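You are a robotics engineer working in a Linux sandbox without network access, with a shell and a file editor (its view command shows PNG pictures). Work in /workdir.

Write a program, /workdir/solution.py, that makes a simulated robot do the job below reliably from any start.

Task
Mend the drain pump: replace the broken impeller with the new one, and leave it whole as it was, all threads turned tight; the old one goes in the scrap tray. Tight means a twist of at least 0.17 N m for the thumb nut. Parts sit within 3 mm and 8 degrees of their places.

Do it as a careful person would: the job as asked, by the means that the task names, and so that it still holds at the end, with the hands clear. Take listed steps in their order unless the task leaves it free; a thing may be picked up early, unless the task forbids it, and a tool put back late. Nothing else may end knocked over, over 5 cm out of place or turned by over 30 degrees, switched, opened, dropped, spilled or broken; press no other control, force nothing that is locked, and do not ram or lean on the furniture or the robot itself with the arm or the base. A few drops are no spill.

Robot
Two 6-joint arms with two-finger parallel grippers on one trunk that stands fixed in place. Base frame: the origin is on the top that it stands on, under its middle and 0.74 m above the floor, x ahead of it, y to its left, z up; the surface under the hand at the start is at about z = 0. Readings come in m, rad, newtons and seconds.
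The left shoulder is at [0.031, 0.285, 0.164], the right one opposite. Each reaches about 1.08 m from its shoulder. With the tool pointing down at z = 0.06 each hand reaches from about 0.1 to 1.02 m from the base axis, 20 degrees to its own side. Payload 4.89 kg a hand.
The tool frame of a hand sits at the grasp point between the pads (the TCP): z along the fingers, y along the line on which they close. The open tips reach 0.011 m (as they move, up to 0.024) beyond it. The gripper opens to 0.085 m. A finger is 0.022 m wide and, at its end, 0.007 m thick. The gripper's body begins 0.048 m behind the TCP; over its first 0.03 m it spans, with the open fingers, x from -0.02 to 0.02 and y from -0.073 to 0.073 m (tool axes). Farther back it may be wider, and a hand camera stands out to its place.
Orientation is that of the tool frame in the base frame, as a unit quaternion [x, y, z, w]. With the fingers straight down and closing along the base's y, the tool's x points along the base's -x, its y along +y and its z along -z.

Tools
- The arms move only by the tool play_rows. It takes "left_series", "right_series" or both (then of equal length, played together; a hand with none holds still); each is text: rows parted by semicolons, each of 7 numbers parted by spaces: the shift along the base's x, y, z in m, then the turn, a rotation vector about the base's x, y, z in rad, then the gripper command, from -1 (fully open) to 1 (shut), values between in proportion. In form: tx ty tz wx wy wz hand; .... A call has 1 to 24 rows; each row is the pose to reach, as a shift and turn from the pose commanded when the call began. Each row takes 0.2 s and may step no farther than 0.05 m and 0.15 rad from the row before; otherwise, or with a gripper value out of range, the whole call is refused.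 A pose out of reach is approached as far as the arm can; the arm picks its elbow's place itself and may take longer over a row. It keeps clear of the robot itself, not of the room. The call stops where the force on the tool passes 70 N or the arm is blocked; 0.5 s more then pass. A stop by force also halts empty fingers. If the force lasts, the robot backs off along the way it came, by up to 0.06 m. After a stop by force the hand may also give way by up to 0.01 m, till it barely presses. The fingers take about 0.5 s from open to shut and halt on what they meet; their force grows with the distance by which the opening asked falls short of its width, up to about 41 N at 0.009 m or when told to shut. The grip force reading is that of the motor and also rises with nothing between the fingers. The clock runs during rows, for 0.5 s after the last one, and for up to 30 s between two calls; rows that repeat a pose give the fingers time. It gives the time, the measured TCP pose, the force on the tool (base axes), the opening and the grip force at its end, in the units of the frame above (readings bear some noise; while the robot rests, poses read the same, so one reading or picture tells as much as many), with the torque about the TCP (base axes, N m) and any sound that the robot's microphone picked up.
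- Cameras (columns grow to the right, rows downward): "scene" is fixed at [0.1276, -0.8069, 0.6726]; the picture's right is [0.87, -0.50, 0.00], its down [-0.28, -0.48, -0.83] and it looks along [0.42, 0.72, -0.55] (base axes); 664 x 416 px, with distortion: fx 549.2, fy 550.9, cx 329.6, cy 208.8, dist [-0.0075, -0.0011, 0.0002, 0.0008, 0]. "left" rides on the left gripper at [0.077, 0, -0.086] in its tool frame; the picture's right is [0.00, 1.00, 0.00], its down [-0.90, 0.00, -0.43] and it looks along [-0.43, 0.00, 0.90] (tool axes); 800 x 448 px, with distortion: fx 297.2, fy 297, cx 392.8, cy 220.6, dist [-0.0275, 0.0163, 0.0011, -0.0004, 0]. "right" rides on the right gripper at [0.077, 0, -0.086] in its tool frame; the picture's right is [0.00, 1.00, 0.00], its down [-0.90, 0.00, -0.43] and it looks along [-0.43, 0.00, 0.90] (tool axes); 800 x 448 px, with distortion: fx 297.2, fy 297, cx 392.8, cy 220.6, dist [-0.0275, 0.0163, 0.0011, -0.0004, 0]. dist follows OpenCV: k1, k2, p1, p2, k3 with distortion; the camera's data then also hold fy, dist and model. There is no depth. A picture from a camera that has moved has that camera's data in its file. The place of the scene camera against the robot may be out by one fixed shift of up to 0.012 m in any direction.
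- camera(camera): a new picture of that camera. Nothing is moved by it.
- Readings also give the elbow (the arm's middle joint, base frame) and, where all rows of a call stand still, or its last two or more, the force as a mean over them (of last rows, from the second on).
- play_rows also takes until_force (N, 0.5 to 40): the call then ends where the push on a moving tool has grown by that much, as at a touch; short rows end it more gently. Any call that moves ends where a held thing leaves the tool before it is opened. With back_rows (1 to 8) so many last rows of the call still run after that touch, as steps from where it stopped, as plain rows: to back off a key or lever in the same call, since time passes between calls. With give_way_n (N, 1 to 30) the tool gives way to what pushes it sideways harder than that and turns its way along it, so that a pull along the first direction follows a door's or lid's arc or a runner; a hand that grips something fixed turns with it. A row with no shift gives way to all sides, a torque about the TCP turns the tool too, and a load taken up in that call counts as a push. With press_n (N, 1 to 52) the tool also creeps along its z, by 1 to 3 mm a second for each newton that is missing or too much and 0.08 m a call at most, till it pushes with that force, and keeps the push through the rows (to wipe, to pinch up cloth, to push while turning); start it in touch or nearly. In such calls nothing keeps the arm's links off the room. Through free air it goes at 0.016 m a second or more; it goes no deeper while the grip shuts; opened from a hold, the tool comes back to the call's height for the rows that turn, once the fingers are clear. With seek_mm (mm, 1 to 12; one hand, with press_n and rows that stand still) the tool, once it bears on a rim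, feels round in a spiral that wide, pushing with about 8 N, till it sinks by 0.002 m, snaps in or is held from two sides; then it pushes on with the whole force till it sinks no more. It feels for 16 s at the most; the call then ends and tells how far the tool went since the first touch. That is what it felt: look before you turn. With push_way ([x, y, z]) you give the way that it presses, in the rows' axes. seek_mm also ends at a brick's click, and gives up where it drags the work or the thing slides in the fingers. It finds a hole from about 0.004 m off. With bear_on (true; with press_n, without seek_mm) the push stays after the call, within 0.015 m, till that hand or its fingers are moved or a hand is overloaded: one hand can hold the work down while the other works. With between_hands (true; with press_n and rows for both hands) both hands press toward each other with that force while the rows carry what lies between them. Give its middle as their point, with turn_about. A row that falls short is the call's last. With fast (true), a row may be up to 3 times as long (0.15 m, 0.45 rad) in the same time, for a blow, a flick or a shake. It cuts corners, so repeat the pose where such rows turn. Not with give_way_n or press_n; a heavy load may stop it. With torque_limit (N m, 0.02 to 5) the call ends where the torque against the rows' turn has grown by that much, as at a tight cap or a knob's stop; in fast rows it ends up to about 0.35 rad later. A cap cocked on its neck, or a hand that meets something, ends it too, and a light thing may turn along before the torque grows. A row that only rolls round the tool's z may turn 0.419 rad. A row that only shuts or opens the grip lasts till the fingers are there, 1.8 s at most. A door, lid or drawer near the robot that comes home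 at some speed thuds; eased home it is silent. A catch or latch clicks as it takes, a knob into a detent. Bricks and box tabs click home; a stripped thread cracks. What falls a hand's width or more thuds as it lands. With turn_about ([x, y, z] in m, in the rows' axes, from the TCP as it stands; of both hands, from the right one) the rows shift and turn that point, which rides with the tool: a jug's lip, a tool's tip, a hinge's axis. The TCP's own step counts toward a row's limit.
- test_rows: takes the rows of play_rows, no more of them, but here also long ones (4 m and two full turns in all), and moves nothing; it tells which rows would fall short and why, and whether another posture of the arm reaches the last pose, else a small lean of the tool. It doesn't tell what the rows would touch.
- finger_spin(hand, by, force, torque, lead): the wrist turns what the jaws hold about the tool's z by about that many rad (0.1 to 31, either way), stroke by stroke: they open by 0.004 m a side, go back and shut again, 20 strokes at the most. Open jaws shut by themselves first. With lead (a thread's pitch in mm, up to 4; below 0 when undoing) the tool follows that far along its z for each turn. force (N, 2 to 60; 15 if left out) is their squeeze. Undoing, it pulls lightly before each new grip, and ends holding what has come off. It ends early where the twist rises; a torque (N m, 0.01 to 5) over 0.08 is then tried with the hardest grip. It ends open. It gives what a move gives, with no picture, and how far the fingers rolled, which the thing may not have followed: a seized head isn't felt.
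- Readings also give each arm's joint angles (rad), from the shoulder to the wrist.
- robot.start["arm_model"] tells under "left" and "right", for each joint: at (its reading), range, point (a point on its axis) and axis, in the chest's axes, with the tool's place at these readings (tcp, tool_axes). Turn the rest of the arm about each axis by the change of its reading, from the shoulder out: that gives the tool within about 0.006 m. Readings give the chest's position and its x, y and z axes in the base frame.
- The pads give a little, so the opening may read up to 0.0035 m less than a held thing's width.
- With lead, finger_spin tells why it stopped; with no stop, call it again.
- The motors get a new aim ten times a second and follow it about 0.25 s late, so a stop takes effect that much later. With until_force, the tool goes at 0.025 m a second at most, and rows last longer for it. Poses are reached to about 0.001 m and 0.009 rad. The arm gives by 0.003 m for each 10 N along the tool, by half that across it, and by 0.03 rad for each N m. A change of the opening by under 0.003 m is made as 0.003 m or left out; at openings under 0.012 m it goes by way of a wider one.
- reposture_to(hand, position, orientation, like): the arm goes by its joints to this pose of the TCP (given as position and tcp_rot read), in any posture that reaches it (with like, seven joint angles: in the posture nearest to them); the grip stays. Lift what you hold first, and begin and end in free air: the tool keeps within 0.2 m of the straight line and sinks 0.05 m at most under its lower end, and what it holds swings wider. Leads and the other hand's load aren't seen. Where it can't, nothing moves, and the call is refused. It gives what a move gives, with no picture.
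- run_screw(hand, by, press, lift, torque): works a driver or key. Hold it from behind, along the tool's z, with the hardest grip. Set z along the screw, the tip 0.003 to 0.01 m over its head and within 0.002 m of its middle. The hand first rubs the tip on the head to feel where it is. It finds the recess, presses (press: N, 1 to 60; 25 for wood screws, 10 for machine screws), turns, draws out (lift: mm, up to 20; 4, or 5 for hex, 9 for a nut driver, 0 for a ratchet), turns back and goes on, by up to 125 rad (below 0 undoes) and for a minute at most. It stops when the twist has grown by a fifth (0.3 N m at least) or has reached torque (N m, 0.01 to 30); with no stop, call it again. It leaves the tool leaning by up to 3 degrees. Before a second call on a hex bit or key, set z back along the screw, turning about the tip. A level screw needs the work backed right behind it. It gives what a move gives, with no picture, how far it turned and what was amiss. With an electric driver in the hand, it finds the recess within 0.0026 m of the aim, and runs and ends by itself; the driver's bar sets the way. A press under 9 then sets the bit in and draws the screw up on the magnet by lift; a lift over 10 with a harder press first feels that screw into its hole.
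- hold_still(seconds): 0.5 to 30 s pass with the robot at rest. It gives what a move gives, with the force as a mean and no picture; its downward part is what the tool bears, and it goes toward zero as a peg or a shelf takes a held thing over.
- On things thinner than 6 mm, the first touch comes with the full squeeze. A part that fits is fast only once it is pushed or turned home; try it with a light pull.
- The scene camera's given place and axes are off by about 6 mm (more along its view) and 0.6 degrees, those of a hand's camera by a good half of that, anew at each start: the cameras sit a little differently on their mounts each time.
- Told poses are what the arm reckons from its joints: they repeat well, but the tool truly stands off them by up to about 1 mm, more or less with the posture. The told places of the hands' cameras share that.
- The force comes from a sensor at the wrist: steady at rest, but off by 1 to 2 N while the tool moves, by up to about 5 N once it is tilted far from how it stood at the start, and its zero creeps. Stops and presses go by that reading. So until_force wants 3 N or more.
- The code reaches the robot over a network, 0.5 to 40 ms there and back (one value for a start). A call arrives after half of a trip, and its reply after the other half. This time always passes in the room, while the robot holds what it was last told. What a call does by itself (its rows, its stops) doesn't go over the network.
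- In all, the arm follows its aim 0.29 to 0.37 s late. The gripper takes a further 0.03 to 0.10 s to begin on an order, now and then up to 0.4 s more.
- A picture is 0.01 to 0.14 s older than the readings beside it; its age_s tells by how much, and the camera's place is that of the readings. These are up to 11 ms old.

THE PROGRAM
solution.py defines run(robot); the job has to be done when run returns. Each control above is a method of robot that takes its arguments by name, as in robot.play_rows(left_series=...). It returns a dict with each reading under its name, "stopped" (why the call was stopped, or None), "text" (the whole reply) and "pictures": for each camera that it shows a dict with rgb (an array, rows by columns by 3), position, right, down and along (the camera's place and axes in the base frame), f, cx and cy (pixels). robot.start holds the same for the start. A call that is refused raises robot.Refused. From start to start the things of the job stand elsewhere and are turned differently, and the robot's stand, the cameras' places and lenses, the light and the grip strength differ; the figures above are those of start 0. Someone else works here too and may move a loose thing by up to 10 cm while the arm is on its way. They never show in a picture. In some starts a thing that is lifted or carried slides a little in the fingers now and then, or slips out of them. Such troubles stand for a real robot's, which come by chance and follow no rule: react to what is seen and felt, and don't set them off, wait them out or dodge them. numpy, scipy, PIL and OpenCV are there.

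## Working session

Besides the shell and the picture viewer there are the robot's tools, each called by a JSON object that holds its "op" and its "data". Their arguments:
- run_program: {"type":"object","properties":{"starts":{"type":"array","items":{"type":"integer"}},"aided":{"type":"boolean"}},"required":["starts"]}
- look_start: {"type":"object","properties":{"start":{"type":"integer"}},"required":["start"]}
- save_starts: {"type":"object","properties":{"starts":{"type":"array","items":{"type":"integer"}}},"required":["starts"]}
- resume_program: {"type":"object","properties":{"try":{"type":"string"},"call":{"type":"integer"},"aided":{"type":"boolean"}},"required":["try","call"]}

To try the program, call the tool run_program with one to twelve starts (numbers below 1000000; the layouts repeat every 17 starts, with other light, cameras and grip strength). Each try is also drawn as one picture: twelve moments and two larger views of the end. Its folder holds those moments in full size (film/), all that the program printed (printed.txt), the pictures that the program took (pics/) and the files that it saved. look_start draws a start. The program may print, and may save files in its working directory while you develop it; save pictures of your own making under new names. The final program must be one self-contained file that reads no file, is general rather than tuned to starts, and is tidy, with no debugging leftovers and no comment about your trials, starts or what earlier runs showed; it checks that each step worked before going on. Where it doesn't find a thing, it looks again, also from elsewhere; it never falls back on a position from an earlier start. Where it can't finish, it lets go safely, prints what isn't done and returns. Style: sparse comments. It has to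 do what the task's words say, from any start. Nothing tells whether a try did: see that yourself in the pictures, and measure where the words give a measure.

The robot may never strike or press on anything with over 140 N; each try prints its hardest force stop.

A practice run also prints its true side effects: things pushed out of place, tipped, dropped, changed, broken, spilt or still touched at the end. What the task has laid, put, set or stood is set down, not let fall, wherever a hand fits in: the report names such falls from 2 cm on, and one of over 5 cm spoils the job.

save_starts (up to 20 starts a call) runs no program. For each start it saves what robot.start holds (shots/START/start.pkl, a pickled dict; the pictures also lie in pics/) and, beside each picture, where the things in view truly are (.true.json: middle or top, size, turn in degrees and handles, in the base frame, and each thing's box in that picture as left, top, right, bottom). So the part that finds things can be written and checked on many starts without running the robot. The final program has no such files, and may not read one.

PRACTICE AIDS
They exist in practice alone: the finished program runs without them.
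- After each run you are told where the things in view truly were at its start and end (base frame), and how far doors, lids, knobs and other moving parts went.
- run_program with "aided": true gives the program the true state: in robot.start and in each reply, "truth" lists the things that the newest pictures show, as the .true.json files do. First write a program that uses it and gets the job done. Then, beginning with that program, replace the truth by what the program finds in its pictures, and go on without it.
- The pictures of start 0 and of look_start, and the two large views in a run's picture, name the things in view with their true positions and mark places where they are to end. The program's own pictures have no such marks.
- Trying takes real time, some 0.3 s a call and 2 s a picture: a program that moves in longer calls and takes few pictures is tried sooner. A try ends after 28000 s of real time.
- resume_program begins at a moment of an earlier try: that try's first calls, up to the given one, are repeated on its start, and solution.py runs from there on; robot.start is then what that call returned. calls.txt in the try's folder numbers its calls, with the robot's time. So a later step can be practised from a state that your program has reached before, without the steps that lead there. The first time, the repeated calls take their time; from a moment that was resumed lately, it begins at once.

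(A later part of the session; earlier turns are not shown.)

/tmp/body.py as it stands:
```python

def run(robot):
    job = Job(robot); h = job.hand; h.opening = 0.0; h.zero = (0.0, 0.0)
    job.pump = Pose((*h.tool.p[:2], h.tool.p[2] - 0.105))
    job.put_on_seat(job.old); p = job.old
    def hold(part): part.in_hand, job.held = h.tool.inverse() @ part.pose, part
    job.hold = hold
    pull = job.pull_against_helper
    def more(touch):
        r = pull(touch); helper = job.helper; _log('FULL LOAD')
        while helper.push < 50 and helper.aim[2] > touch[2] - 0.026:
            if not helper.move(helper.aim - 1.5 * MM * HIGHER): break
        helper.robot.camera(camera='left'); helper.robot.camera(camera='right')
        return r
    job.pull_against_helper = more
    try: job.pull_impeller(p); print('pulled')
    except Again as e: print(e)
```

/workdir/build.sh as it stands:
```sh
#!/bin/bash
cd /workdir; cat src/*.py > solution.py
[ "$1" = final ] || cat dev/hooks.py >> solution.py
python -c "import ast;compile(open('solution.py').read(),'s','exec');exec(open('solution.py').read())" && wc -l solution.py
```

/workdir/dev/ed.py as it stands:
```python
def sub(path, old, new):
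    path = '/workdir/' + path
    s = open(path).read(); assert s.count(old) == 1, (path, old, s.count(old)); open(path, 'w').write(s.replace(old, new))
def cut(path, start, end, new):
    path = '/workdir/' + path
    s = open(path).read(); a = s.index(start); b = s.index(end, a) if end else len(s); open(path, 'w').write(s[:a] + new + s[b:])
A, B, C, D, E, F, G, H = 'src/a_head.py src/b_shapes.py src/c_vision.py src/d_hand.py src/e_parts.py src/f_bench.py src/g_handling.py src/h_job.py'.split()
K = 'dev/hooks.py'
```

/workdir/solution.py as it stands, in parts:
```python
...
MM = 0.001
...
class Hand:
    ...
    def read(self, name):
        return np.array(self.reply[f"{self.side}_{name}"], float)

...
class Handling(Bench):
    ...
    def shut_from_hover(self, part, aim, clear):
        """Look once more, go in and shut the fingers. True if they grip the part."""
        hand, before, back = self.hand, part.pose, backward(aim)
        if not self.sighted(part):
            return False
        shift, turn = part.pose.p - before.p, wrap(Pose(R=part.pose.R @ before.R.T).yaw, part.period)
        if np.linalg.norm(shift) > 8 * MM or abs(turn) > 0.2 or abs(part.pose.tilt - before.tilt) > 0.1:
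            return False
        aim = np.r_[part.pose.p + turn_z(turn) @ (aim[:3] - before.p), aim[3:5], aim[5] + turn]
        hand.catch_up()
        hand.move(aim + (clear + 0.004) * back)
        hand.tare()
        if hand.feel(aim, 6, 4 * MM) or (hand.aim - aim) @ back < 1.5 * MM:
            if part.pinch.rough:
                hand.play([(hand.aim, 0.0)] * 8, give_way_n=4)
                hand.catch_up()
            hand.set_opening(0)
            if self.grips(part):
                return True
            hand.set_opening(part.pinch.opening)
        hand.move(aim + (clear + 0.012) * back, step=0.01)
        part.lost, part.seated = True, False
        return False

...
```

```bash
cd /workdir && cat src/h_*.py; cat dev/foot.py; cat /tmp/bodyf.py; cat dev/resume.py
```

```text
# ---------------------------------------------------------------- the job

class Job(Handling):
    def take(self, part):
        if part is self.old and part.seated:
            self.clear_helpers_way()
        self.grasp(part)
        if part is self.old and part.seated:
            self.pull_impeller(part)
        elif part in self.nuts and part.seated:
            self.unscrew(part)
        else:
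            self.hold(part)
            if not self.lift(part):
                part.misses.append((part.pose.p, self.hand.aim))
                self.let_go()
                self.back_out()
                raise Again(f"the {part.name} would not lift")

    def bring(self, part, deliver):
        def attempt():
            if self.held is not part:
                self.take(part)
            deliver(part)

        persist(attempt)

    def fit_part(self, part):
        self.insert(part)
        self.leave_seated(part)

    # ------------------------------------------------------------ the impellers

    def helper_aims(self):
        """The left hand's way in from the side, to where its fingertips bear on the motor's rim."""
        turn = np.array([0, -1.0, self.pump.yaw - PI / 2])
        axes = tool_pose(np.r_[0, 0, 0, turn]).R
        touch = self.pump((0, 0.0195, 0.0675)) - axes @ (0.011, 0, finger_reach(HELPER_OPENING))
        way = (self.pump((0, 0.2, 0.18)), touch - 0.06 * axes[:, 2] + 0.015 * UP, touch + 0.012 * UP, touch)
        return [plumb(self.pump((0, 0.34, 0.26)), turn[2]), *(np.r_[position, turn] for position in way)]

    def clear_helpers_way(self):
        for _ in range(4):
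            self.look_down_on(self.pump((-0.02, 0.06, 0)), 0)
            view = self.look()
            self.old.pose = max((Pose(self.old.pose.p, turn_z(yaw)) for yaw in np.arange(0, PI / 2, 0.05)),
                                key=lambda pose: support([view], IMPELLER, pose))
            if not self.measure_pump([view]):
                self.find_pump()
                continue
            self.note_moves(view)
            tool = tool_pose(self.helper_aims()[-1])
            in_the_way = [p for p in self.standing(self.tray) if not p.seated
                          and distances_from_hand(tool, HELPER_OPENING, p.pose(p.cloud)).min() < 4 * MM]
            if not in_the_way:
                return
            self.bring(in_the_way[0], self.lay_aside)
        raise Stuck("there is no room to hold the motor down")

    def pull_against_helper(self, touch):
        """Pull in steps, while the left hand bears on the motor hard enough to keep it from tipping."""
        hand, helper = self.hand, self.helper
        start = hand.tool.p[2]
        helper.tare()
        if helper.feel(touch - 0.01 * HIGHER, step=3 * MM) or abs(helper.aim[2] - touch[2]) > 6 * MM:
            return False
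        while hand.tool.p[2] < start + 8 * MM:
            wanted = np.clip(5 - 1.4 * hand.push, 15, 50)
            while (missing := wanted - helper.push) > 0 and helper.aim[2] > touch[2] - 0.026:
                if not helper.move(helper.aim - np.clip(0.3 * missing, 1, 3) * MM * HIGHER):
                    return False
            if missing > 0.35 * wanted or not hand.move(hand.aim + 2 * MM * HIGHER):
                return False
        return hand.move(np.r_[hand.aim[:2], start + 0.025, hand.aim[3:]], step=4 * MM)

    def pull_impeller(self, part):
        helper = self.helper
        *way, touch = self.helper_aims()
        way_back, start = [helper.aim], self.hand.aim
        self.hold(part)
        for aim, step in zip(way, (0.04, 0.04, 0.03, 0.01)):
            if not helper.move(aim, opening=HELPER_OPENING, step=step):
                break
            way_back.append(aim)
        pulled = len(way_back) > len(way) and self.pull_against_helper(touch)
        if not pulled and self.grips(part):
            self.hand.move(start, step=4 * MM)
        for aim in way_back[::-1]:
            if not any(helper.move(aim) for _ in range(3)):
                raise Stuck("the left hand cannot withdraw")
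        self.check_grip()
        if not pulled:
            self.let_go()
            raise Again("the broken impeller did not come off")
        part.seated = False

    def fit_impeller(self, part):
        hand = self.hand
        self.insert(part, SNAP)
        for force in (48, 52, 52):
            hand.press(force, rows=12)
            hand.press(1)
            start = hand.aim
            if self.is_fast(part):
                hand.move(start)
                self.leave_seated(part)
                return
            self.check_grip()
            hand.feel(start - 2 * MM * HIGHER)
        self.park(part)
        raise Again("the new impeller did not snap onto the shaft")

    # ------------------------------------------------------------ the thumb nuts

    def screw(self, nut, angle):
        """Turn the gripped nut, stroke by stroke; above zero drives it down."""
        hand, way = self.hand, -np.sign(angle)
        left = abs(angle)
        while left > 1e-3:
            room = STROKE - way * (hand.aim[5] - hand.middle_yaw)
            if room < min(left, 0.5):
                hand.regrip(hand.middle_yaw - way * STROKE, nut.pinch.opening)
                room = 2 * STROKE
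            turn = min(left, room)
            rise = way * turn / (2 * PI) * PITCH
            if not self.grips(nut) or not hand.play(hand.rolling(way * turn, rise, 0.0)):
                hand.set_opening(nut.pinch.opening)
                raise Again(f"the {nut.name} could not be turned")
            nut.over_seat, left = nut.over_seat + rise, left - turn

    def unscrew(self, nut):
        self.screw(nut, -2 * PI * (max(THREAD - nut.over_seat, 0) / PITCH + 0.6))
        for _ in range(4):
            self.put_on_seat(nut, THREAD)
            self.hand.regrip(0.0, nut.pinch.opening)
            self.hold(nut)
            start = self.hand.aim
            if self.lift(nut):
                return
            self.held = None
            self.hand.set_opening(nut.pinch.opening)
            self.hand.move(start - 1.5 * MM * HIGHER)
            self.hand.set_opening(0)
            self.screw(nut, -2 * PI * 1.6)
        self.hand.set_opening(nut.pinch.opening)
        raise Stuck(f"the {nut.name} does not come off")

    def grasp_on_stud(self, nut):
        """Grip the nut with the wrist wound back for a full stroke."""
        self.grasp(nut)
        if not nut.seated:
            self.hand.set_opening(nut.pinch.opening)
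            raise Again(f"the {nut.name} is not on its stud")
        self.hand.regrip(self.hand.middle_yaw + STROKE, nut.pinch.opening)

    def fit_nut(self, nut):
        """Screw the nut on until it is just short of the plate; tightened alone it would cock the plate."""
        hand = self.hand
        self.insert(nut, THREAD)
        self.leave_seated(nut, THREAD)
        for _ in range(3):
            self.put_on_seat(nut, THREAD)
            self.grasp_on_stud(nut)
            hand.move(hand.aim - 0.5 * MM * HIGHER)
            self.screw(nut, 2 * STROKE)
            start = hand.aim
            if self.is_fast(nut):
                hand.move(start)
                self.screw(nut, 2 * PI * (nut.over_seat - 0.3 * MM) / PITCH)
                hand.set_opening(nut.pinch.opening)
                return
            if self.grips(nut):
                hand.feel(start)
            hand.set_opening(nut.pinch.opening)
        self.put_on_seat(nut, THREAD)
        raise Again(f"the {nut.name} did not take the thread")

    def tighten(self, nut, torque):
        """Turn in small steps until the twist is reached. Gives the angle that this took."""
        hand = self.hand
        self.put_on_seat(nut)
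        self.grasp_on_stud(nut)
        step, turned = 0.1, 0.0
        while turned < 16:
            self.screw(nut, step)
            turned += step
            if hand.twist >= torque:
                hand.set_opening(nut.pinch.opening)
                self.put_on_seat(nut)
                return turned
            step = np.clip((torque - hand.twist) / 0.6, 0.07, 0.2)
        hand.set_opening(nut.pinch.opening)
        raise Again(f"the {nut.name} did not get tight")

    def tighten_both(self):
        self.tighten(self.nuts[1], 0.35 * TIGHT)
        for k in range(8):
            if self.tighten(self.nuts[k % 2], TIGHT * (0.65 if k == 0 else 1)) < 0.6 and k > 1:
                return
        raise Stuck("the nuts do not stay tight")

    # ------------------------------------------------------------ from start to end

    def survey(self):
        for hand in (self.helper, self.hand):
            hand.move(np.r_[hand.aim[:2], max(hand.aim[2], 0.39), hand.aim[3:]])
        self.helper.move(plumb((0.4, 0.5, 0.35), 0))
        for part in self.cover:
            part.seated = True
        view = self.calibrate()
        for part in (self.tray, self.new):
            if not self.spot(view, part, self.pump((-0.03, 0, 0)), (0.17, 0.42)):
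                self.search(part)

    def open_pump(self):
        self.bring(self.plate, self.lay_aside)
        self.bring(self.housing, self.lay_aside)
        self.put_on_seat(self.old)

    def inspect(self):
        views = []
        for yaw in (PI / 2, 0):
            self.look_down_on(self.pump.p, self.pump.yaw + yaw)
            views.append(self.look())
        if not self.measure_pump(views) or not all(self.sits(views, part) for part in self.cover):
            raise Again("the pump does not look whole")

    def steps(self):
        return [("find the pump, the tray and the new impeller", lambda: persist(self.survey, 3)),
                ("take off the thumb nuts", lambda: [self.bring(nut, self.lay_aside) for nut in self.nuts]),
                ("take off the plate and the housing", self.open_pump),
                ("put the broken impeller in the tray", lambda: self.bring(self.old, self.scrap)),
                ("press on the new impeller", lambda: self.bring(self.new, self.fit_impeller)),
                ("put back the housing", lambda: self.bring(self.housing, self.fit_part)),
                ("put back the plate", lambda: self.bring(self.plate, self.fit_part)),
                ("screw on the thumb nuts", lambda: [self.bring(nut, self.fit_nut) for nut in self.nuts]),
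                ("tighten the thumb nuts", lambda: persist(self.tighten_both, 3)),
                ("check the whole pump", lambda: persist(self.inspect, 2))]

    def withdraw(self):
        """Put down whatever is held and take the hand up, clear of the pump."""
        hand = self.hand
        try:
            if self.held:
                self.park(self.held)
        except (Stuck, Again):
            if self.held:
                for position in ((*hand.aim[:2], 0.22), self.pump((-0.11, 0, 0.21))):
                    hand.move(np.r_[position, hand.aim[3:]])
                hand.feel(hand.aim * (1 - HIGHER), step=4 * MM)
                self.let_go()
        if hand.opening == 0:
            hand.set_opening(hand.gap + 0.01)
        hand.move(np.r_[hand.aim[:2], 0.32, hand.aim[3:]])


def run(robot):
    job = Job(robot)
    steps = job.steps()
    try:
        while steps:
            steps[0][1]()
            steps.pop(0)
        print("The pump is mended.")
    except (Stuck, Again, robot.Refused) as trouble:
        print(f"Stopped: {trouble}. Not done: {'; '.join(name for name, _ in steps)}.")
    job.withdraw()

# ======== drops at the pump's foot (development only)
def run(robot):
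    job = Job(robot); persist(job.survey, 3)
    rng = np.random.default_rng([SEED, int(robot.start['pictures']['right']['rgb'].sum()) % 100000])
    nut = job.nuts[rng.integers(2)]
    job.bring(nut, job.lay_aside)
    def drop(part):
        if not part.squarely_held:
            job.park(part); raise Again('regrip')
        r = 0.012 if part is job.new else 0
        x = rng.choice([-1, -1, 1]) * rng.uniform(0.040 + r, 0.052 + r)
        place = job.pump((x, rng.choice([-1, 1]) * rng.uniform(0.045, 0.066), 0))
        points = job.obstacles(part)
        for h in np.arange(0.015, 0.13, 0.01):
            aims = [job.resting(part, place, (0, 0), yaw) + h * HIGHER for yaw in np.arange(-6, 8) * PI / 12]
            room = [min(distances_from_hand(tool_pose(a), part.pinch.opening, points).min(), 0.02) for a in aims]
            if max(room) > 2 * MM: break
        aim = aims[int(np.argmax(room))]
        job.carry(aim); job.hand.feel(aim, 5, 0.01)
        job.held = None; job.hand.set_opening(part.pinch.opening); job.hand.set_opening(part.pinch.opening)
        job.hand.move(job.hand.aim + 0.05 * HIGHER)
        part.pose, part.lost, part.seated = job.hand.tool @ part.in_hand, True, False
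        _log('DROPPED', part.name, h)
    for k in range(ROUNDS):
        part = job.new if k % 3 == 2 else nut
        try:
            job.bring(part, drop); t = _S['t']
            job.bring(part, job.lay_aside); print('OK', part.name, round(_S['t'] - t))
        except Stuck as e:
            print('FAIL', e); break
    job.withdraw()
def run(robot):
    job = restore(robot)
    nut = next(n for n in job.nuts if not n.seated)
    job.held = None; nut.lost = True
    try:
        job.bring(nut, job.lay_aside)
        print("nut parked")
    except Stuck as e:
        print("stuck", e)
    job.withdraw()
# resume.py RUN VIEW body.py : solution.py that restores the job's state from a saved view and runs body(job)
import sys, pickle, subprocess, numpy as np
run, view, body = sys.argv[1:4]
subprocess.run(['/workdir/build.sh'], stdout=subprocess.DEVNULL)
d = pickle.load(open(f'/workdir/runs/{run}/v{int(view):03d}.pkl', 'rb'))
L = lambda t: [x.tolist() if isinstance(x, np.ndarray) else x if isinstance(x, str) else float(x) if isinstance(x, float) else bool(x) for x in t]
state = dict(mount=L(d['mount']), pump=L(d['pump']), held=d['held'] and L(d['held']), parts={k: L(v) for k, v in d['parts'].items()}, mat=d['mat'].tolist())
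open('/workdir/solution.py', 'a').write(f'''

_STATE = {state!r}
def restore(robot):
    job = Job(robot); s = _STATE
    job.mount, job.pump, job.mat_tint = Pose(*s['mount']), Pose(*s['pump']), np.array(s['mat'])
    for p in job.parts:
        if p.name in s['parts']:
            t = s['parts'][p.name]; p.pose, p.seated, p.lost, p.over_seat = Pose(*t[:2]), t[2], len(t) > 3 and t[3], t[4] if len(t) > 3 else 0.0
        if s['held'] and s['held'][0] == p.name: job.held, p.in_hand = p, Pose(*s['held'][1:])
    return job
def finish(job, first):
    steps = job.steps()[first:]
    try:
        while steps:
            steps[0][1](); steps.pop(0)
        print("The pump is mended.")
    except (Stuck, Again) as trouble:
        print(f"Stopped: {{trouble}}. Not done: {{len(steps)}}")
    job.withdraw()
''' + open(body).read())
```

```bash
cd /workdir && cp -r src dev/src5_before_tweak && python - <<'E'
exec(open('dev/ed.py').read())
sub(G, "or (hand.aim - aim) @ back < 1.5 * MM:", "or (hand.aim - aim) @ back < (7 if part.pinch.rough else 1.5) * MM:")
E
grep -n "part.pinch.rough else 1.5" src/g_*.py; python dev/resume.py 051_start0 15 /tmp/bodyf.py; wc -l solution.py
```

```text
74:        if hand.feel(aim, 6, 4 * MM) or (hand.aim - aim) @ back < (7 if part.pinch.rough else 1.5) * MM:
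1713 solution.py
```

{"op": "resume_program", "data": {"try": "051_start0", "call": 73, "aided": true}}

```text
start 0: the program ran to its end; ended at 451 s after 107 calls; force stops 0; side effects: none; picture: runs/055_start0/film.png
truly, at the start (base frame, m): pump housing middle [0.376, -0.07, 0.104], turned -90.0 degrees; clamp plate middle [0.394, -0.07, 0.111], turned -90.0 degrees; new impeller middle [0.389, 0.116, 0.022], turned -21.0 degrees; thumb nut middle [0.394, -0.014, 0.117], turned -90.0 degrees; thumb nut middle [0.394, -0.126, 0.117], turned -90.0 degrees; scrap tray top [0.434, -0.29, 0.013], turned -90.0 degrees; pump leaflet middle [0.631, -0.095, 0.133], turned -89.0 degrees; pump motor middle [0.391, -0.07, 0.066], turned -90.0 degrees; pump board middle [0.364, -0.07, 0.009], turned -90.0 degrees; scrap tray middle [0.434, -0.29, 0.022], turned -90.0 degrees
truly, at the end (base frame, m): pump housing middle [0.376, -0.07, 0.104], turned -90.0 degrees; clamp plate middle [0.394, -0.07, 0.112], turned -90.0 degrees; new impeller middle [0.389, 0.116, 0.022], turned -21.0 degrees; thumb nut middle [0.394, -0.014, 0.117], turned -90.0 degrees; thumb nut middle [0.262, -0.194, 0.017], turned 104.0 degrees; scrap tray top [0.434, -0.29, 0.013], turned -90.0 degrees; pump motor middle [0.391, -0.07, 0.066], turned -90.0 degrees; pump board middle [0.364, -0.07, 0.009], turned -90.0 degrees; scrap tray middle [0.434, -0.29, 0.022], turned -90.0 degrees; pump leaflet middle [0.631, -0.095, 0.133], turned -89.0 degrees
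[304s c48] Trying again: the right thumb nut does not stand upright yet.
[373s c76] Trying again: the right thumb nut does not stand upright yet.
[448s c106] nut parked
```

```bash
cd /workdir && ./build.sh final && cp solution.py dev/final5.py && rm -rf dev/src5 && cp -r src dev/src5 && md5sum solution.py && awk 'length>120' solution.py | wc -l && grep -nE "open\(|pickle|truth|_log|_S\[|import os|start [0-9]" solution.py; grep -n "#" solution.py; python -m pyflakes solution.py 2>&1 | head
```

```text
1618 solution.py
7b4ce48f8e82e643393c35d94fd45e6e  solution.py
0
77:# ---------------------------------------------------------------- solid models (sizes in mm)
269:# ---------------------------------------------------------------- pictures
444:# ---------------------------------------------------------------- moving a hand
445:# An aim is (x, y, z, lean about x, lean about y, yaw); its yaw may run past half a turn.
564:# ---------------------------------------------------------------- the parts
673:BOARD = np.array([[-0.18, -0.39], [0.12, 0.39]])  # from the pump's axis
678:LOW_LEAN = (-0.62, 0.97)  # about y, next to the floor, where the camera is in the way
680:ARM_BASES = (((0.06, -0.42), 0.28), ((0.06, 0.42), 0.33))  # and how near the right hand can work to each
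686:SNAP = 3.5 * MM  # the impeller slides onto the shaft to about here, then has to be pressed
689:STROKE = 2.62  # half the wrist's swing
709:# ---------------------------------------------------------------- finding things
796:            if hand.gap > 2 * MM:  # the fingers have shut on something else, such as the spout or a stud
801:    # ------------------------------------------------------------ the pump
895:    # ------------------------------------------------------------ loose things
980:        if part.radius < 0.03:  # small parts show too few edges to tell their lie at once
1016:# ---------------------------------------------------------------- picking up and putting down
1295:    # ------------------------------------------------------------ seating a part
1352:# ---------------------------------------------------------------- the job
1383:    # ------------------------------------------------------------ the impellers
1464:    # ------------------------------------------------------------ the thumb nuts
1553:    # ------------------------------------------------------------ from start to end
python3.13: No module named pyflakes
```

{"op": "run_program", "data": {"starts": [172,173,174,175,176,177,178,179,180,181,182,183], "aided": false}}

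```text
start 172: the program ran to its end; ended at 868 s after 442 calls; force stops 0; side effects: none; picture: runs/056_start172/film.png
truly, at the start (base frame, m): pump housing middle [0.376, -0.07, 0.104], turned -90.0 degrees; clamp plate middle [0.394, -0.07, 0.111], turned -90.0 degrees; new impeller middle [0.407, 0.197, 0.022], turned 55.0 degrees; thumb nut middle [0.394, -0.014, 0.117], turned -90.0 degrees; thumb nut middle [0.394, -0.126, 0.117], turned -90.0 degrees; scrap tray top [0.396, -0.216, 0.013], turned 174.0 degrees; pump leaflet middle [0.632, -0.101, 0.133], turned -89.0 degrees; scrap tray middle [0.396, -0.216, 0.022], turned 174.0 degrees; pump motor middle [0.391, -0.07, 0.066], turned -90.0 degrees
truly, at the end (base frame, m): pump housing middle [0.376, -0.071, 0.104], turned -91.0 degrees; clamp plate middle [0.394, -0.071, 0.111], turned -90.0 degrees; new impeller middle [0.395, -0.071, 0.086], turned -91.0 degrees; thumb nut middle [0.395, -0.015, 0.117], turned 65.0 degrees; thumb nut middle [0.394, -0.127, 0.117], turned 127.0 degrees; broken impeller middle [0.396, -0.216, 0.026], turned -91.0 degrees; scrap tray top [0.396, -0.216, 0.013], turned 173.0 degrees; pump motor middle [0.392, -0.071, 0.066], turned -90.0 degrees; pump board middle [0.364, -0.07, 0.009], turned -90.0 degrees; pump leaflet middle [0.632, -0.101, 0.133], turned -89.0 degrees; scrap tray middle [0.396, -0.216, 0.022], turned 173.0 degrees
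The pump is mended.

start 173: the program ran to its end; ended at 838 s after 441 calls; force stops 0; side effects: none; picture: runs/056_start173/film.png
truly, at the start (base frame, m): pump housing middle [0.376, -0.07, 0.104], turned -90.0 degrees; clamp plate middle [0.394, -0.07, 0.111], turned -90.0 degrees; new impeller middle [0.429, 0.169, 0.022], turned -90.0 degrees; thumb nut middle [0.394, -0.014, 0.117], turned -90.0 degrees; thumb nut middle [0.394, -0.126, 0.117], turned -90.0 degrees; scrap tray top [0.434, -0.29, 0.013], turned -90.0 degrees; pump leaflet middle [0.632, -0.07, 0.133], turned -90.0 degrees; scrap tray middle [0.434, -0.29, 0.022], turned -90.0 degrees; pump motor middle [0.391, -0.07, 0.066], turned -90.0 degrees; pump board middle [0.364, -0.07, 0.009], turned -90.0 degrees
truly, at the end (base frame, m): pump housing middle [0.376, -0.071, 0.104], turned -91.0 degrees; clamp plate middle [0.394, -0.072, 0.111], turned -91.0 degrees; new impeller middle [0.395, -0.071, 0.086], turned 180.0 degrees; thumb nut middle [0.395, -0.015, 0.117], turned 73.0 degrees; thumb nut middle [0.394, -0.127, 0.117], turned 75.0 degrees; broken impeller middle [0.435, -0.291, 0.026], turned 179.0 degrees; scrap tray top [0.435, -0.29, 0.013], turned -90.0 degrees; pump motor middle [0.392, -0.071, 0.066], turned -91.0 degrees; pump board middle [0.365, -0.07, 0.009], turned -90.0 degrees; pump leaflet middle [0.632, -0.07, 0.133], turned -90.0 degrees; scrap tray middle [0.435, -0.29, 0.022], turned -90.0 degrees
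The pump is mended.

start 174: the program ran to its end; ended at 808 s after 438 calls; force stops 0; side effects: none; picture: runs/056_start174/film.png
truly, at the start (base frame, m): pump housing middle [0.376, -0.07, 0.104], turned -90.0 degrees; clamp plate middle [0.394, -0.07, 0.111], turned -90.0 degrees; new impeller middle [0.409, 0.082, 0.022], turned 43.0 degrees; thumb nut middle [0.394, -0.014, 0.117], turned -90.0 degrees; thumb nut middle [0.394, -0.126, 0.117], turned -90.0 degrees; scrap tray top [0.402, -0.206, 0.013], turned -173.0 degrees; pump leaflet middle [0.636, -0.033, 0.133], turned -90.0 degrees; scrap tray middle [0.402, -0.206, 0.022], turned -173.0 degrees; pump motor middle [0.391, -0.07, 0.066], turned -90.0 degrees; pump board middle [0.364, -0.07, 0.009], turned -90.0 degrees
truly, at the end (base frame, m): pump housing middle [0.374, -0.07, 0.104], turned -90.0 degrees; clamp plate middle [0.393, -0.071, 0.111], turned -90.0 degrees; new impeller middle [0.394, -0.07, 0.086], turned -89.0 degrees; thumb nut middle [0.394, -0.014, 0.117], turned 67.0 degrees; thumb nut middle [0.393, -0.126, 0.117], turned 87.0 degrees; broken impeller middle [0.402, -0.207, 0.026], turned -89.0 degrees; scrap tray top [0.402, -0.206, 0.013], turned -173.0 degrees; pump motor middle [0.391, -0.07, 0.066], turned -90.0 degrees; pump board middle [0.364, -0.07, 0.009], turned -90.0 degrees; scrap tray middle [0.402, -0.206, 0.022], turned -173.0 degrees; pump leaflet middle [0.636, -0.033, 0.133], turned -90.0 degrees
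The pump is mended.

start 175: the program ran to its end; ended at 837 s after 439 calls; force stops 0; side effects: none; picture: runs/056_start175/film.png
truly, at the start (base frame, m): pump housing middle [0.376, -0.07, 0.104], turned -90.0 degrees; clamp plate middle [0.394, -0.07, 0.111], turned -90.0 degrees; new impeller middle [0.346, 0.043, 0.022], turned -144.0 degrees; thumb nut middle [0.394, -0.014, 0.117], turned -90.0 degrees; thumb nut middle [0.394, -0.126, 0.117], turned -90.0 degrees; scrap tray top [0.434, -0.29, 0.013], turned -90.0 degrees; pump leaflet middle [0.634, -0.084, 0.133], turned -90.0 degrees; pump motor middle [0.391, -0.07, 0.066], turned -90.0 degrees; scrap tray middle [0.434, -0.29, 0.022], turned -90.0 degrees; pump board middle [0.364, -0.07, 0.009], turned -90.0 degrees
truly, at the end (base frame, m): pump housing middle [0.375, -0.07, 0.104], turned -91.0 degrees; clamp plate middle [0.393, -0.07, 0.111], turned -91.0 degrees; new impeller middle [0.394, -0.07, 0.086], turned -90.0 degrees; thumb nut middle [0.395, -0.014, 0.117], turned 65.0 degrees; thumb nut middle [0.393, -0.126, 0.117], turned 90.0 degrees; broken impeller middle [0.432, -0.29, 0.026], turned 179.0 degrees; scrap tray top [0.434, -0.29, 0.013], turned -90.0 degrees; pump motor middle [0.391, -0.07, 0.066], turned -91.0 degrees; pump board middle [0.364, -0.07, 0.009], turned -90.0 degrees; pump leaflet middle [0.634, -0.084, 0.133], turned -90.0 degrees; scrap tray middle [0.434, -0.29, 0.022], turned -90.0 degrees
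The pump is mended.

start 176: the program ran to its end; ended at 818 s after 440 calls; force stops 0; side effects: none; picture: runs/056_start176/film.png
truly, at the start (base frame, m): pump housing middle [0.376, -0.07, 0.104], turned -90.0 degrees; clamp plate middle [0.394, -0.07, 0.111], turned -90.0 degrees; new impeller middle [0.399, 0.085, 0.022], turned 137.0 degrees; thumb nut middle [0.394, -0.014, 0.117], turned -90.0 degrees; thumb nut middle [0.394, -0.126, 0.117], turned -90.0 degrees; scrap tray top [0.434, -0.29, 0.013], turned -90.0 degrees; pump leaflet middle [0.627, -0.053, 0.133], turned -90.0 degrees; pump motor middle [0.391, -0.07, 0.066], turned -90.0 degrees; scrap tray middle [0.434, -0.29, 0.022], turned -90.0 degrees; pump board middle [0.364, -0.07, 0.009], turned -90.0 degrees
truly, at the end (base frame, m): pump housing middle [0.376, -0.069, 0.104], turned -90.0 degrees; clamp plate middle [0.394, -0.069, 0.111], turned -90.0 degrees; new impeller middle [0.395, -0.069, 0.086], turned 0.0 degrees; thumb nut middle [0.395, -0.013, 0.117], turned 60.0 degrees; thumb nut middle [0.395, -0.125, 0.117], turned 92.0 degrees; broken impeller middle [0.435, -0.289, 0.026], turned 179.0 degrees; scrap tray top [0.435, -0.289, 0.013], turned -90.0 degrees; pump motor middle [0.392, -0.069, 0.066], turned -90.0 degrees; pump board middle [0.365, -0.069, 0.009], turned -90.0 degrees; pump leaflet middle [0.627, -0.053, 0.133], turned -90.0 degrees; scrap tray middle [0.435, -0.289, 0.022], turned -90.0 degrees
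The pump is mended.

start 177: the program ran to its end; ended at 809 s after 423 calls; force stops 0; side effects: none; picture: runs/056_start177/film.png
truly, at the start (base frame, m): pump housing middle [0.376, -0.07, 0.104], turned -90.0 degrees; clamp plate middle [0.394, -0.07, 0.111], turned -90.0 degrees; new impeller middle [0.375, 0.071, 0.022], turned -106.0 degrees; thumb nut middle [0.394, -0.014, 0.117], turned -90.0 degrees; thumb nut middle [0.394, -0.126, 0.117], turned -90.0 degrees; scrap tray top [0.434, -0.29, 0.013], turned -90.0 degrees; pump leaflet middle [0.634, -0.068, 0.133], turned -90.0 degrees; scrap tray middle [0.434, -0.29, 0.022], turned -90.0 degrees; pump motor middle [0.391, -0.07, 0.066], turned -90.0 degrees; pump board middle [0.364, -0.07, 0.009], turned -90.0 degrees
truly, at the end (base frame, m): pump housing middle [0.377, -0.072, 0.104], turned -91.0 degrees; clamp plate middle [0.394, -0.073, 0.111], turned -90.0 degrees; new impeller middle [0.395, -0.072, 0.086], turned -91.0 degrees; thumb nut middle [0.396, -0.016, 0.117], turned 61.0 degrees; thumb nut middle [0.395, -0.128, 0.117], turned 97.0 degrees; broken impeller middle [0.435, -0.291, 0.026], turned 179.0 degrees; scrap tray top [0.435, -0.291, 0.013], turned -90.0 degrees; pump motor middle [0.392, -0.072, 0.066], turned -90.0 degrees; pump board middle [0.365, -0.071, 0.009], turned -90.0 degrees; pump leaflet middle [0.634, -0.068, 0.133], turned -90.0 degrees; scrap tray middle [0.435, -0.291, 0.022], turned -90.0 degrees
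The pump is mended.

start 178: the program ran to its end; ended at 919 s after 479 calls; force stops 0; side effects: none; picture: runs/056_start178/film.png
truly, at the start (base frame, m): pump housing middle [0.376, -0.07, 0.104], turned -90.0 degrees; clamp plate middle [0.394, -0.07, 0.111], turned -90.0 degrees; new impeller middle [0.414, 0.165, 0.022], turned 165.0 degrees; thumb nut middle [0.394, -0.014, 0.117], turned -90.0 degrees; thumb nut middle [0.394, -0.126, 0.117], turned -90.0 degrees; scrap tray top [0.434, -0.29, 0.013], turned -90.0 degrees; pump leaflet middle [0.632, -0.07, 0.133], turned -90.0 degrees; scrap tray middle [0.434, -0.29, 0.022], turned -90.0 degrees; pump motor middle [0.391, -0.07, 0.066], turned -90.0 degrees; pump board middle [0.364, -0.07, 0.009], turned -90.0 degrees
truly, at the end (base frame, m): pump housing middle [0.375, -0.068, 0.104], turned -90.0 degrees; clamp plate middle [0.392, -0.068, 0.111], turned -90.0 degrees; new impeller middle [0.393, -0.069, 0.086], turned -1.0 degrees; thumb nut middle [0.394, -0.013, 0.117], turned 64.0 degrees; thumb nut middle [0.393, -0.125, 0.117], turned 68.0 degrees; broken impeller middle [0.434, -0.289, 0.026], turned 175.0 degrees; scrap tray top [0.434, -0.29, 0.013], turned -90.0 degrees; pump motor middle [0.39, -0.069, 0.066], turned -90.0 degrees; pump board middle [0.364, -0.07, 0.009], turned -90.0 degrees; pump leaflet middle [0.632, -0.07, 0.133], turned -90.0 degrees; scrap tray middle [0.434, -0.29, 0.022], turned -90.0 degrees
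Trying again: the clamp plate slipped from the fingers.
The pump is mended.

start 179: the program ran to its end; ended at 792 s after 433 calls; force stops 0; side effects: none; picture: runs/056_start179/film.png
truly, at the start (base frame, m): pump housing middle [0.376, -0.07, 0.104], turned -90.0 degrees; clamp plate middle [0.394, -0.07, 0.111], turned -90.0 degrees; new impeller middle [0.39, 0.193, 0.022], turned -53.0 degrees; thumb nut middle [0.394, -0.014, 0.117], turned -90.0 degrees; thumb nut middle [0.394, -0.126, 0.117], turned -90.0 degrees; scrap tray top [0.434, -0.29, 0.013], turned -90.0 degrees; pump leaflet middle [0.626, -0.063, 0.133], turned -90.0 degrees; scrap tray middle [0.434, -0.29, 0.022], turned -90.0 degrees; pump motor middle [0.391, -0.07, 0.066], turned -90.0 degrees; pump board middle [0.364, -0.07, 0.009], turned -90.0 degrees
truly, at the end (base frame, m): pump housing middle [0.377, -0.072, 0.104], turned -90.0 degrees; clamp plate middle [0.394, -0.072, 0.111], turned -90.0 degrees; new impeller middle [0.395, -0.071, 0.086], turned 180.0 degrees; thumb nut middle [0.395, -0.015, 0.117], turned 67.0 degrees; thumb nut middle [0.395, -0.127, 0.117], turned 96.0 degrees; broken impeller middle [0.436, -0.291, 0.026], turned -180.0 degrees; scrap tray top [0.434, -0.291, 0.013], turned -90.0 degrees; pump motor middle [0.392, -0.071, 0.066], turned -90.0 degrees; pump board middle [0.364, -0.071, 0.009], turned -90.0 degrees; pump leaflet middle [0.626, -0.063, 0.133], turned -90.0 degrees; scrap tray middle [0.434, -0.291, 0.022], turned -90.0 degrees
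The pump is mended.

start 180: the program ran to its end; ended at 776 s after 439 calls; force stops 0; side effects: none; picture: runs/056_start180/film.png
truly, at the start (base frame, m): pump housing middle [0.376, -0.07, 0.104], turned -90.0 degrees; clamp plate middle [0.394, -0.07, 0.111], turned -90.0 degrees; new impeller middle [0.357, 0.075, 0.022], turned -81.0 degrees; thumb nut middle [0.394, -0.014, 0.117], turned -90.0 degrees; thumb nut middle [0.394, -0.126, 0.117], turned -90.0 degrees; scrap tray top [0.434, -0.29, 0.013], turned -90.0 degrees; pump leaflet middle [0.632, -0.07, 0.133], turned -90.0 degrees; scrap tray middle [0.434, -0.29, 0.022], turned -90.0 degrees; pump motor middle [0.391, -0.07, 0.066], turned -90.0 degrees; pump board middle [0.364, -0.07, 0.009], turned -90.0 degrees
truly, at the end (base frame, m): pump housing middle [0.375, -0.072, 0.104], turned -90.0 degrees; clamp plate middle [0.392, -0.072, 0.111], turned -90.0 degrees; new impeller middle [0.393, -0.071, 0.086], turned -179.0 degrees; thumb nut middle [0.393, -0.015, 0.117], turned 53.0 degrees; thumb nut middle [0.393, -0.127, 0.117], turned 95.0 degrees; broken impeller middle [0.433, -0.291, 0.026], turned 180.0 degrees; scrap tray top [0.434, -0.291, 0.013], turned -90.0 degrees; pump motor middle [0.39, -0.071, 0.066], turned -90.0 degrees; pump board middle [0.364, -0.071, 0.009], turned -90.0 degrees; pump leaflet middle [0.632, -0.07, 0.133], turned -90.0 degrees; scrap tray middle [0.434, -0.291, 0.022], turned -90.0 degrees
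The pump is mended.

start 181: the program ran to its end; ended at 822 s after 438 calls; force stops 0; side effects: none; picture: runs/056_start181/film.png
truly, at the start (base frame, m): pump housing middle [0.376, -0.17, 0.104], turned -90.0 degrees; clamp plate middle [0.394, -0.17, 0.111], turned -90.0 degrees; new impeller middle [0.373, 0.037, 0.022], turned 28.0 degrees; thumb nut middle [0.394, -0.114, 0.117], turned -90.0 degrees; thumb nut middle [0.394, -0.226, 0.117], turned -90.0 degrees; scrap tray top [0.434, -0.39, 0.013], turned -90.0 degrees; scrap tray middle [0.434, -0.39, 0.022], turned -90.0 degrees; pump motor middle [0.391, -0.17, 0.066], turned -90.0 degrees; pump board middle [0.364, -0.17, 0.009], turned -90.0 degrees; pump leaflet middle [0.632, -0.17, 0.133], turned -90.0 degrees; teal t-shirt middle [0.194, -0.687, 0.032], its own corners (two of the hem, then the upper outer ends) [[0.199, -0.766, 0.001], [0.191, -0.694, 0.001], [0.293, -0.638, 0.001], [0.118, -0.742, 0.001]], the middle of its top edge [0.217, -0.603, 0.005], 21% lying open
truly, at the end (base frame, m): pump housing middle [0.377, -0.169, 0.104], turned -90.0 degrees; clamp plate middle [0.395, -0.169, 0.111], turned -90.0 degrees; new impeller middle [0.395, -0.169, 0.086], turned -90.0 degrees; thumb nut middle [0.395, -0.113, 0.117], turned 72.0 degrees; thumb nut middle [0.395, -0.225, 0.117], turned 70.0 degrees; broken impeller middle [0.433, -0.39, 0.026], turned -180.0 degrees; scrap tray top [0.435, -0.39, 0.013], turned -90.0 degrees; pump motor middle [0.392, -0.169, 0.066], turned -90.0 degrees; pump board middle [0.365, -0.17, 0.009], turned -90.0 degrees; pump leaflet middle [0.632, -0.17, 0.133], turned -90.0 degrees; scrap tray middle [0.435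, -0.39, 0.022], turned -90.0 degrees
The pump is mended.

start 182: the program ran to its end; ended at 777 s after 429 calls; force stops 0; side effects: none; picture: runs/056_start182/film.png
truly, at the start (base frame, m): pump housing middle [0.376, -0.07, 0.104], turned -90.0 degrees; clamp plate middle [0.394, -0.07, 0.111], turned -90.0 degrees; new impeller middle [0.415, 0.182, 0.022], turned -103.0 degrees; thumb nut middle [0.394, -0.014, 0.117], turned -90.0 degrees; thumb nut middle [0.394, -0.126, 0.117], turned -90.0 degrees; scrap tray top [0.438, -0.208, 0.013], turned -168.0 degrees; scrap tray middle [0.438, -0.208, 0.022], turned -168.0 degrees; pump leaflet middle [0.632, -0.047, 0.133], turned -90.0 degrees; pump motor middle [0.391, -0.07, 0.066], turned -90.0 degrees; pump board middle [0.364, -0.07, 0.009], turned -90.0 degrees
truly, at the end (base frame, m): pump housing middle [0.375, -0.072, 0.104], turned -91.0 degrees; clamp plate middle [0.393, -0.071, 0.111], turned -90.0 degrees; new impeller middle [0.394, -0.071, 0.086], turned 90.0 degrees; thumb nut middle [0.394, -0.015, 0.117], turned 65.0 degrees; thumb nut middle [0.394, -0.127, 0.117], turned 104.0 degrees; broken impeller middle [0.439, -0.21, 0.026], turned -90.0 degrees; scrap tray top [0.438, -0.209, 0.013], turned -168.0 degrees; pump motor middle [0.391, -0.071, 0.066], turned -90.0 degrees; pump board middle [0.364, -0.071, 0.009], turned -90.0 degrees; pump leaflet middle [0.632, -0.047, 0.133], turned -90.0 degrees; scrap tray middle [0.438, -0.209, 0.022], turned -168.0 degrees
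The pump is mended.

start 183: the program ran to its end; ended at 791 s after 437 calls; force stops 0; side effects: none; picture: runs/056_start183/film.png
truly, at the start (base frame, m): pump housing middle [0.376, -0.12, 0.104], turned -90.0 degrees; clamp plate middle [0.394, -0.12, 0.111], turned -90.0 degrees; new impeller middle [0.361, 0.019, 0.022], turned -136.0 degrees; thumb nut middle [0.394, -0.064, 0.117], turned -90.0 degrees; thumb nut middle [0.394, -0.176, 0.117], turned -90.0 degrees; scrap tray top [0.434, -0.34, 0.013], turned -90.0 degrees; pump leaflet middle [0.632, -0.12, 0.133], turned -90.0 degrees; scrap tray middle [0.434, -0.34, 0.022], turned -90.0 degrees; pump motor middle [0.391, -0.12, 0.066], turned -90.0 degrees; pump board middle [0.364, -0.12, 0.009], turned -90.0 degrees; teal t-shirt middle [0.195, -0.637, 0.032], its own corners (two of the hem, then the upper outer ends) [[0.199, -0.716, 0.001], [0.191, -0.644, 0.001], [0.293, -0.588, 0.001], [0.118, -0.692, 0.001]], the middle of its top edge [0.217, -0.553, 0.005], 21% lying open
truly, at the end (base frame, m): pump housing middle [0.374, -0.122, 0.104], turned -90.0 degrees; clamp plate middle [0.392, -0.122, 0.111], turned -90.0 degrees; new impeller middle [0.393, -0.121, 0.086], turned 0.0 degrees; thumb nut middle [0.393, -0.065, 0.117], turned 62.0 degrees; thumb nut middle [0.393, -0.177, 0.117], turned 94.0 degrees; broken impeller middle [0.434, -0.34, 0.026], turned -180.0 degrees; scrap tray top [0.434, -0.341, 0.013], turned -90.0 degrees; pump motor middle [0.39, -0.121, 0.066], turned -90.0 degrees; pump board middle [0.364, -0.121, 0.009], turned -90.0 degrees; pump leaflet middle [0.632, -0.12, 0.133], turned -90.0 degrees; scrap tray middle [0.434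, -0.341, 0.022], turned -90.0 degrees
The pump is mended.
```

View /workdir/runs/056_start178/film.png

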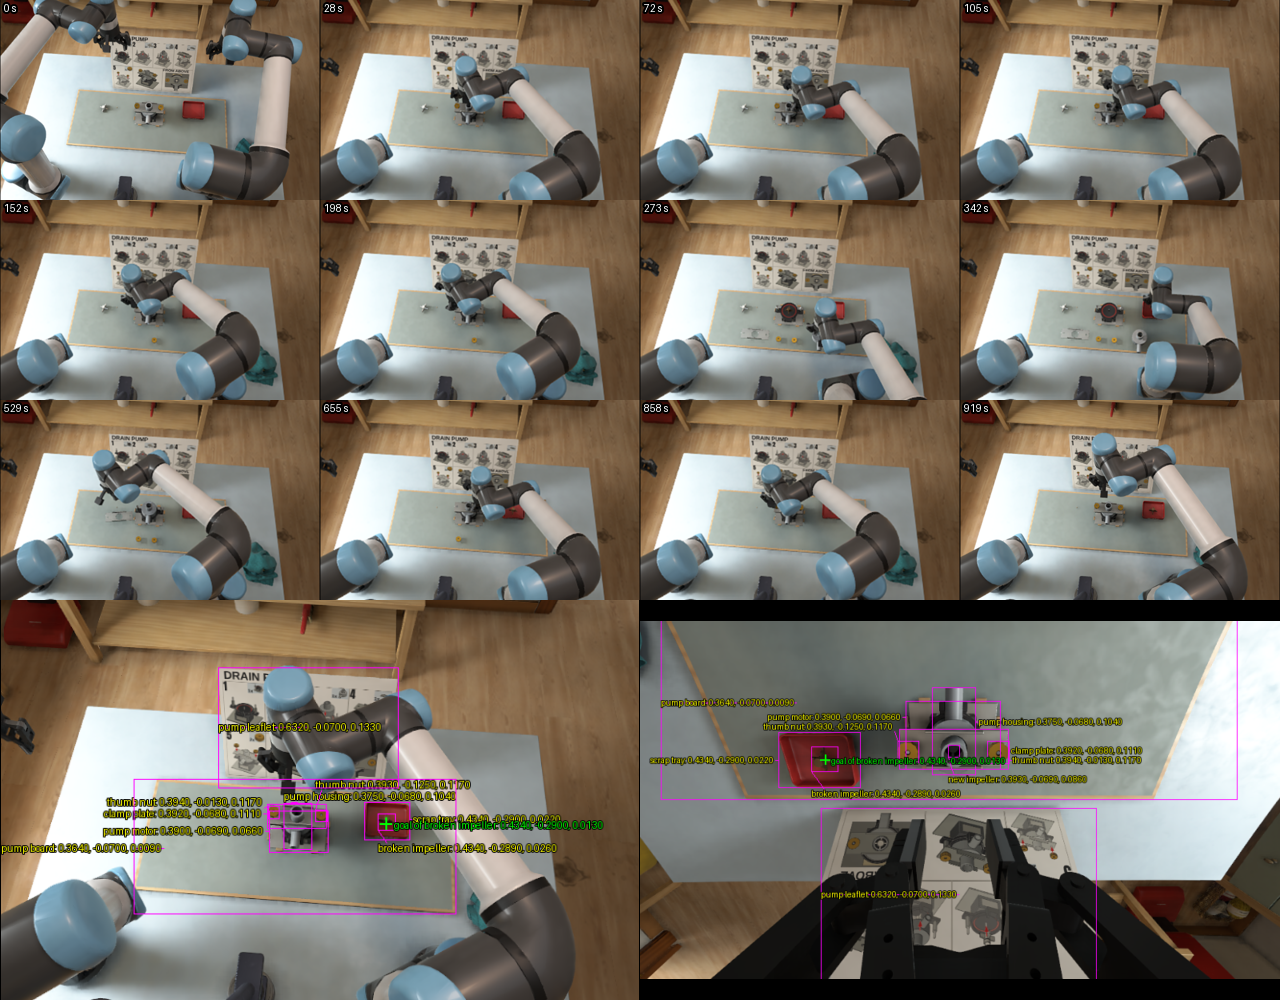

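```bash
cd /workdir && ls runs/056_start178 runs/056_start178/film && cat runs/056_start178/printed.txt && head -5 runs/056_start178/calls.txt | cut -c1-250 && md5sum solution.py dev/final5.py
```

```text
runs/056_start178:
calls.txt
film
film.png
pics
printed.txt
solution.py

runs/056_start178/film:
00_0s.png
01_28s.png
02_72s.png
03_105s.png
04_152s.png
05_198s.png
06_273s.png
07_342s.png
08_529s.png
09_655s.png
10_858s.png
11_919s.png
Trying again: the clamp plate slipped from the fingers.
The pump is mended.
1 1.3 s play_rows
2 2.4 s play_rows
3 5.6 s play_rows
4 8.3 s play_rows
5 9.7 s play_rows
7b4ce48f8e82e643393c35d94fd45e6e  solution.py
7b4ce48f8e82e643393c35d94fd45e6e  dev/final5.py
```

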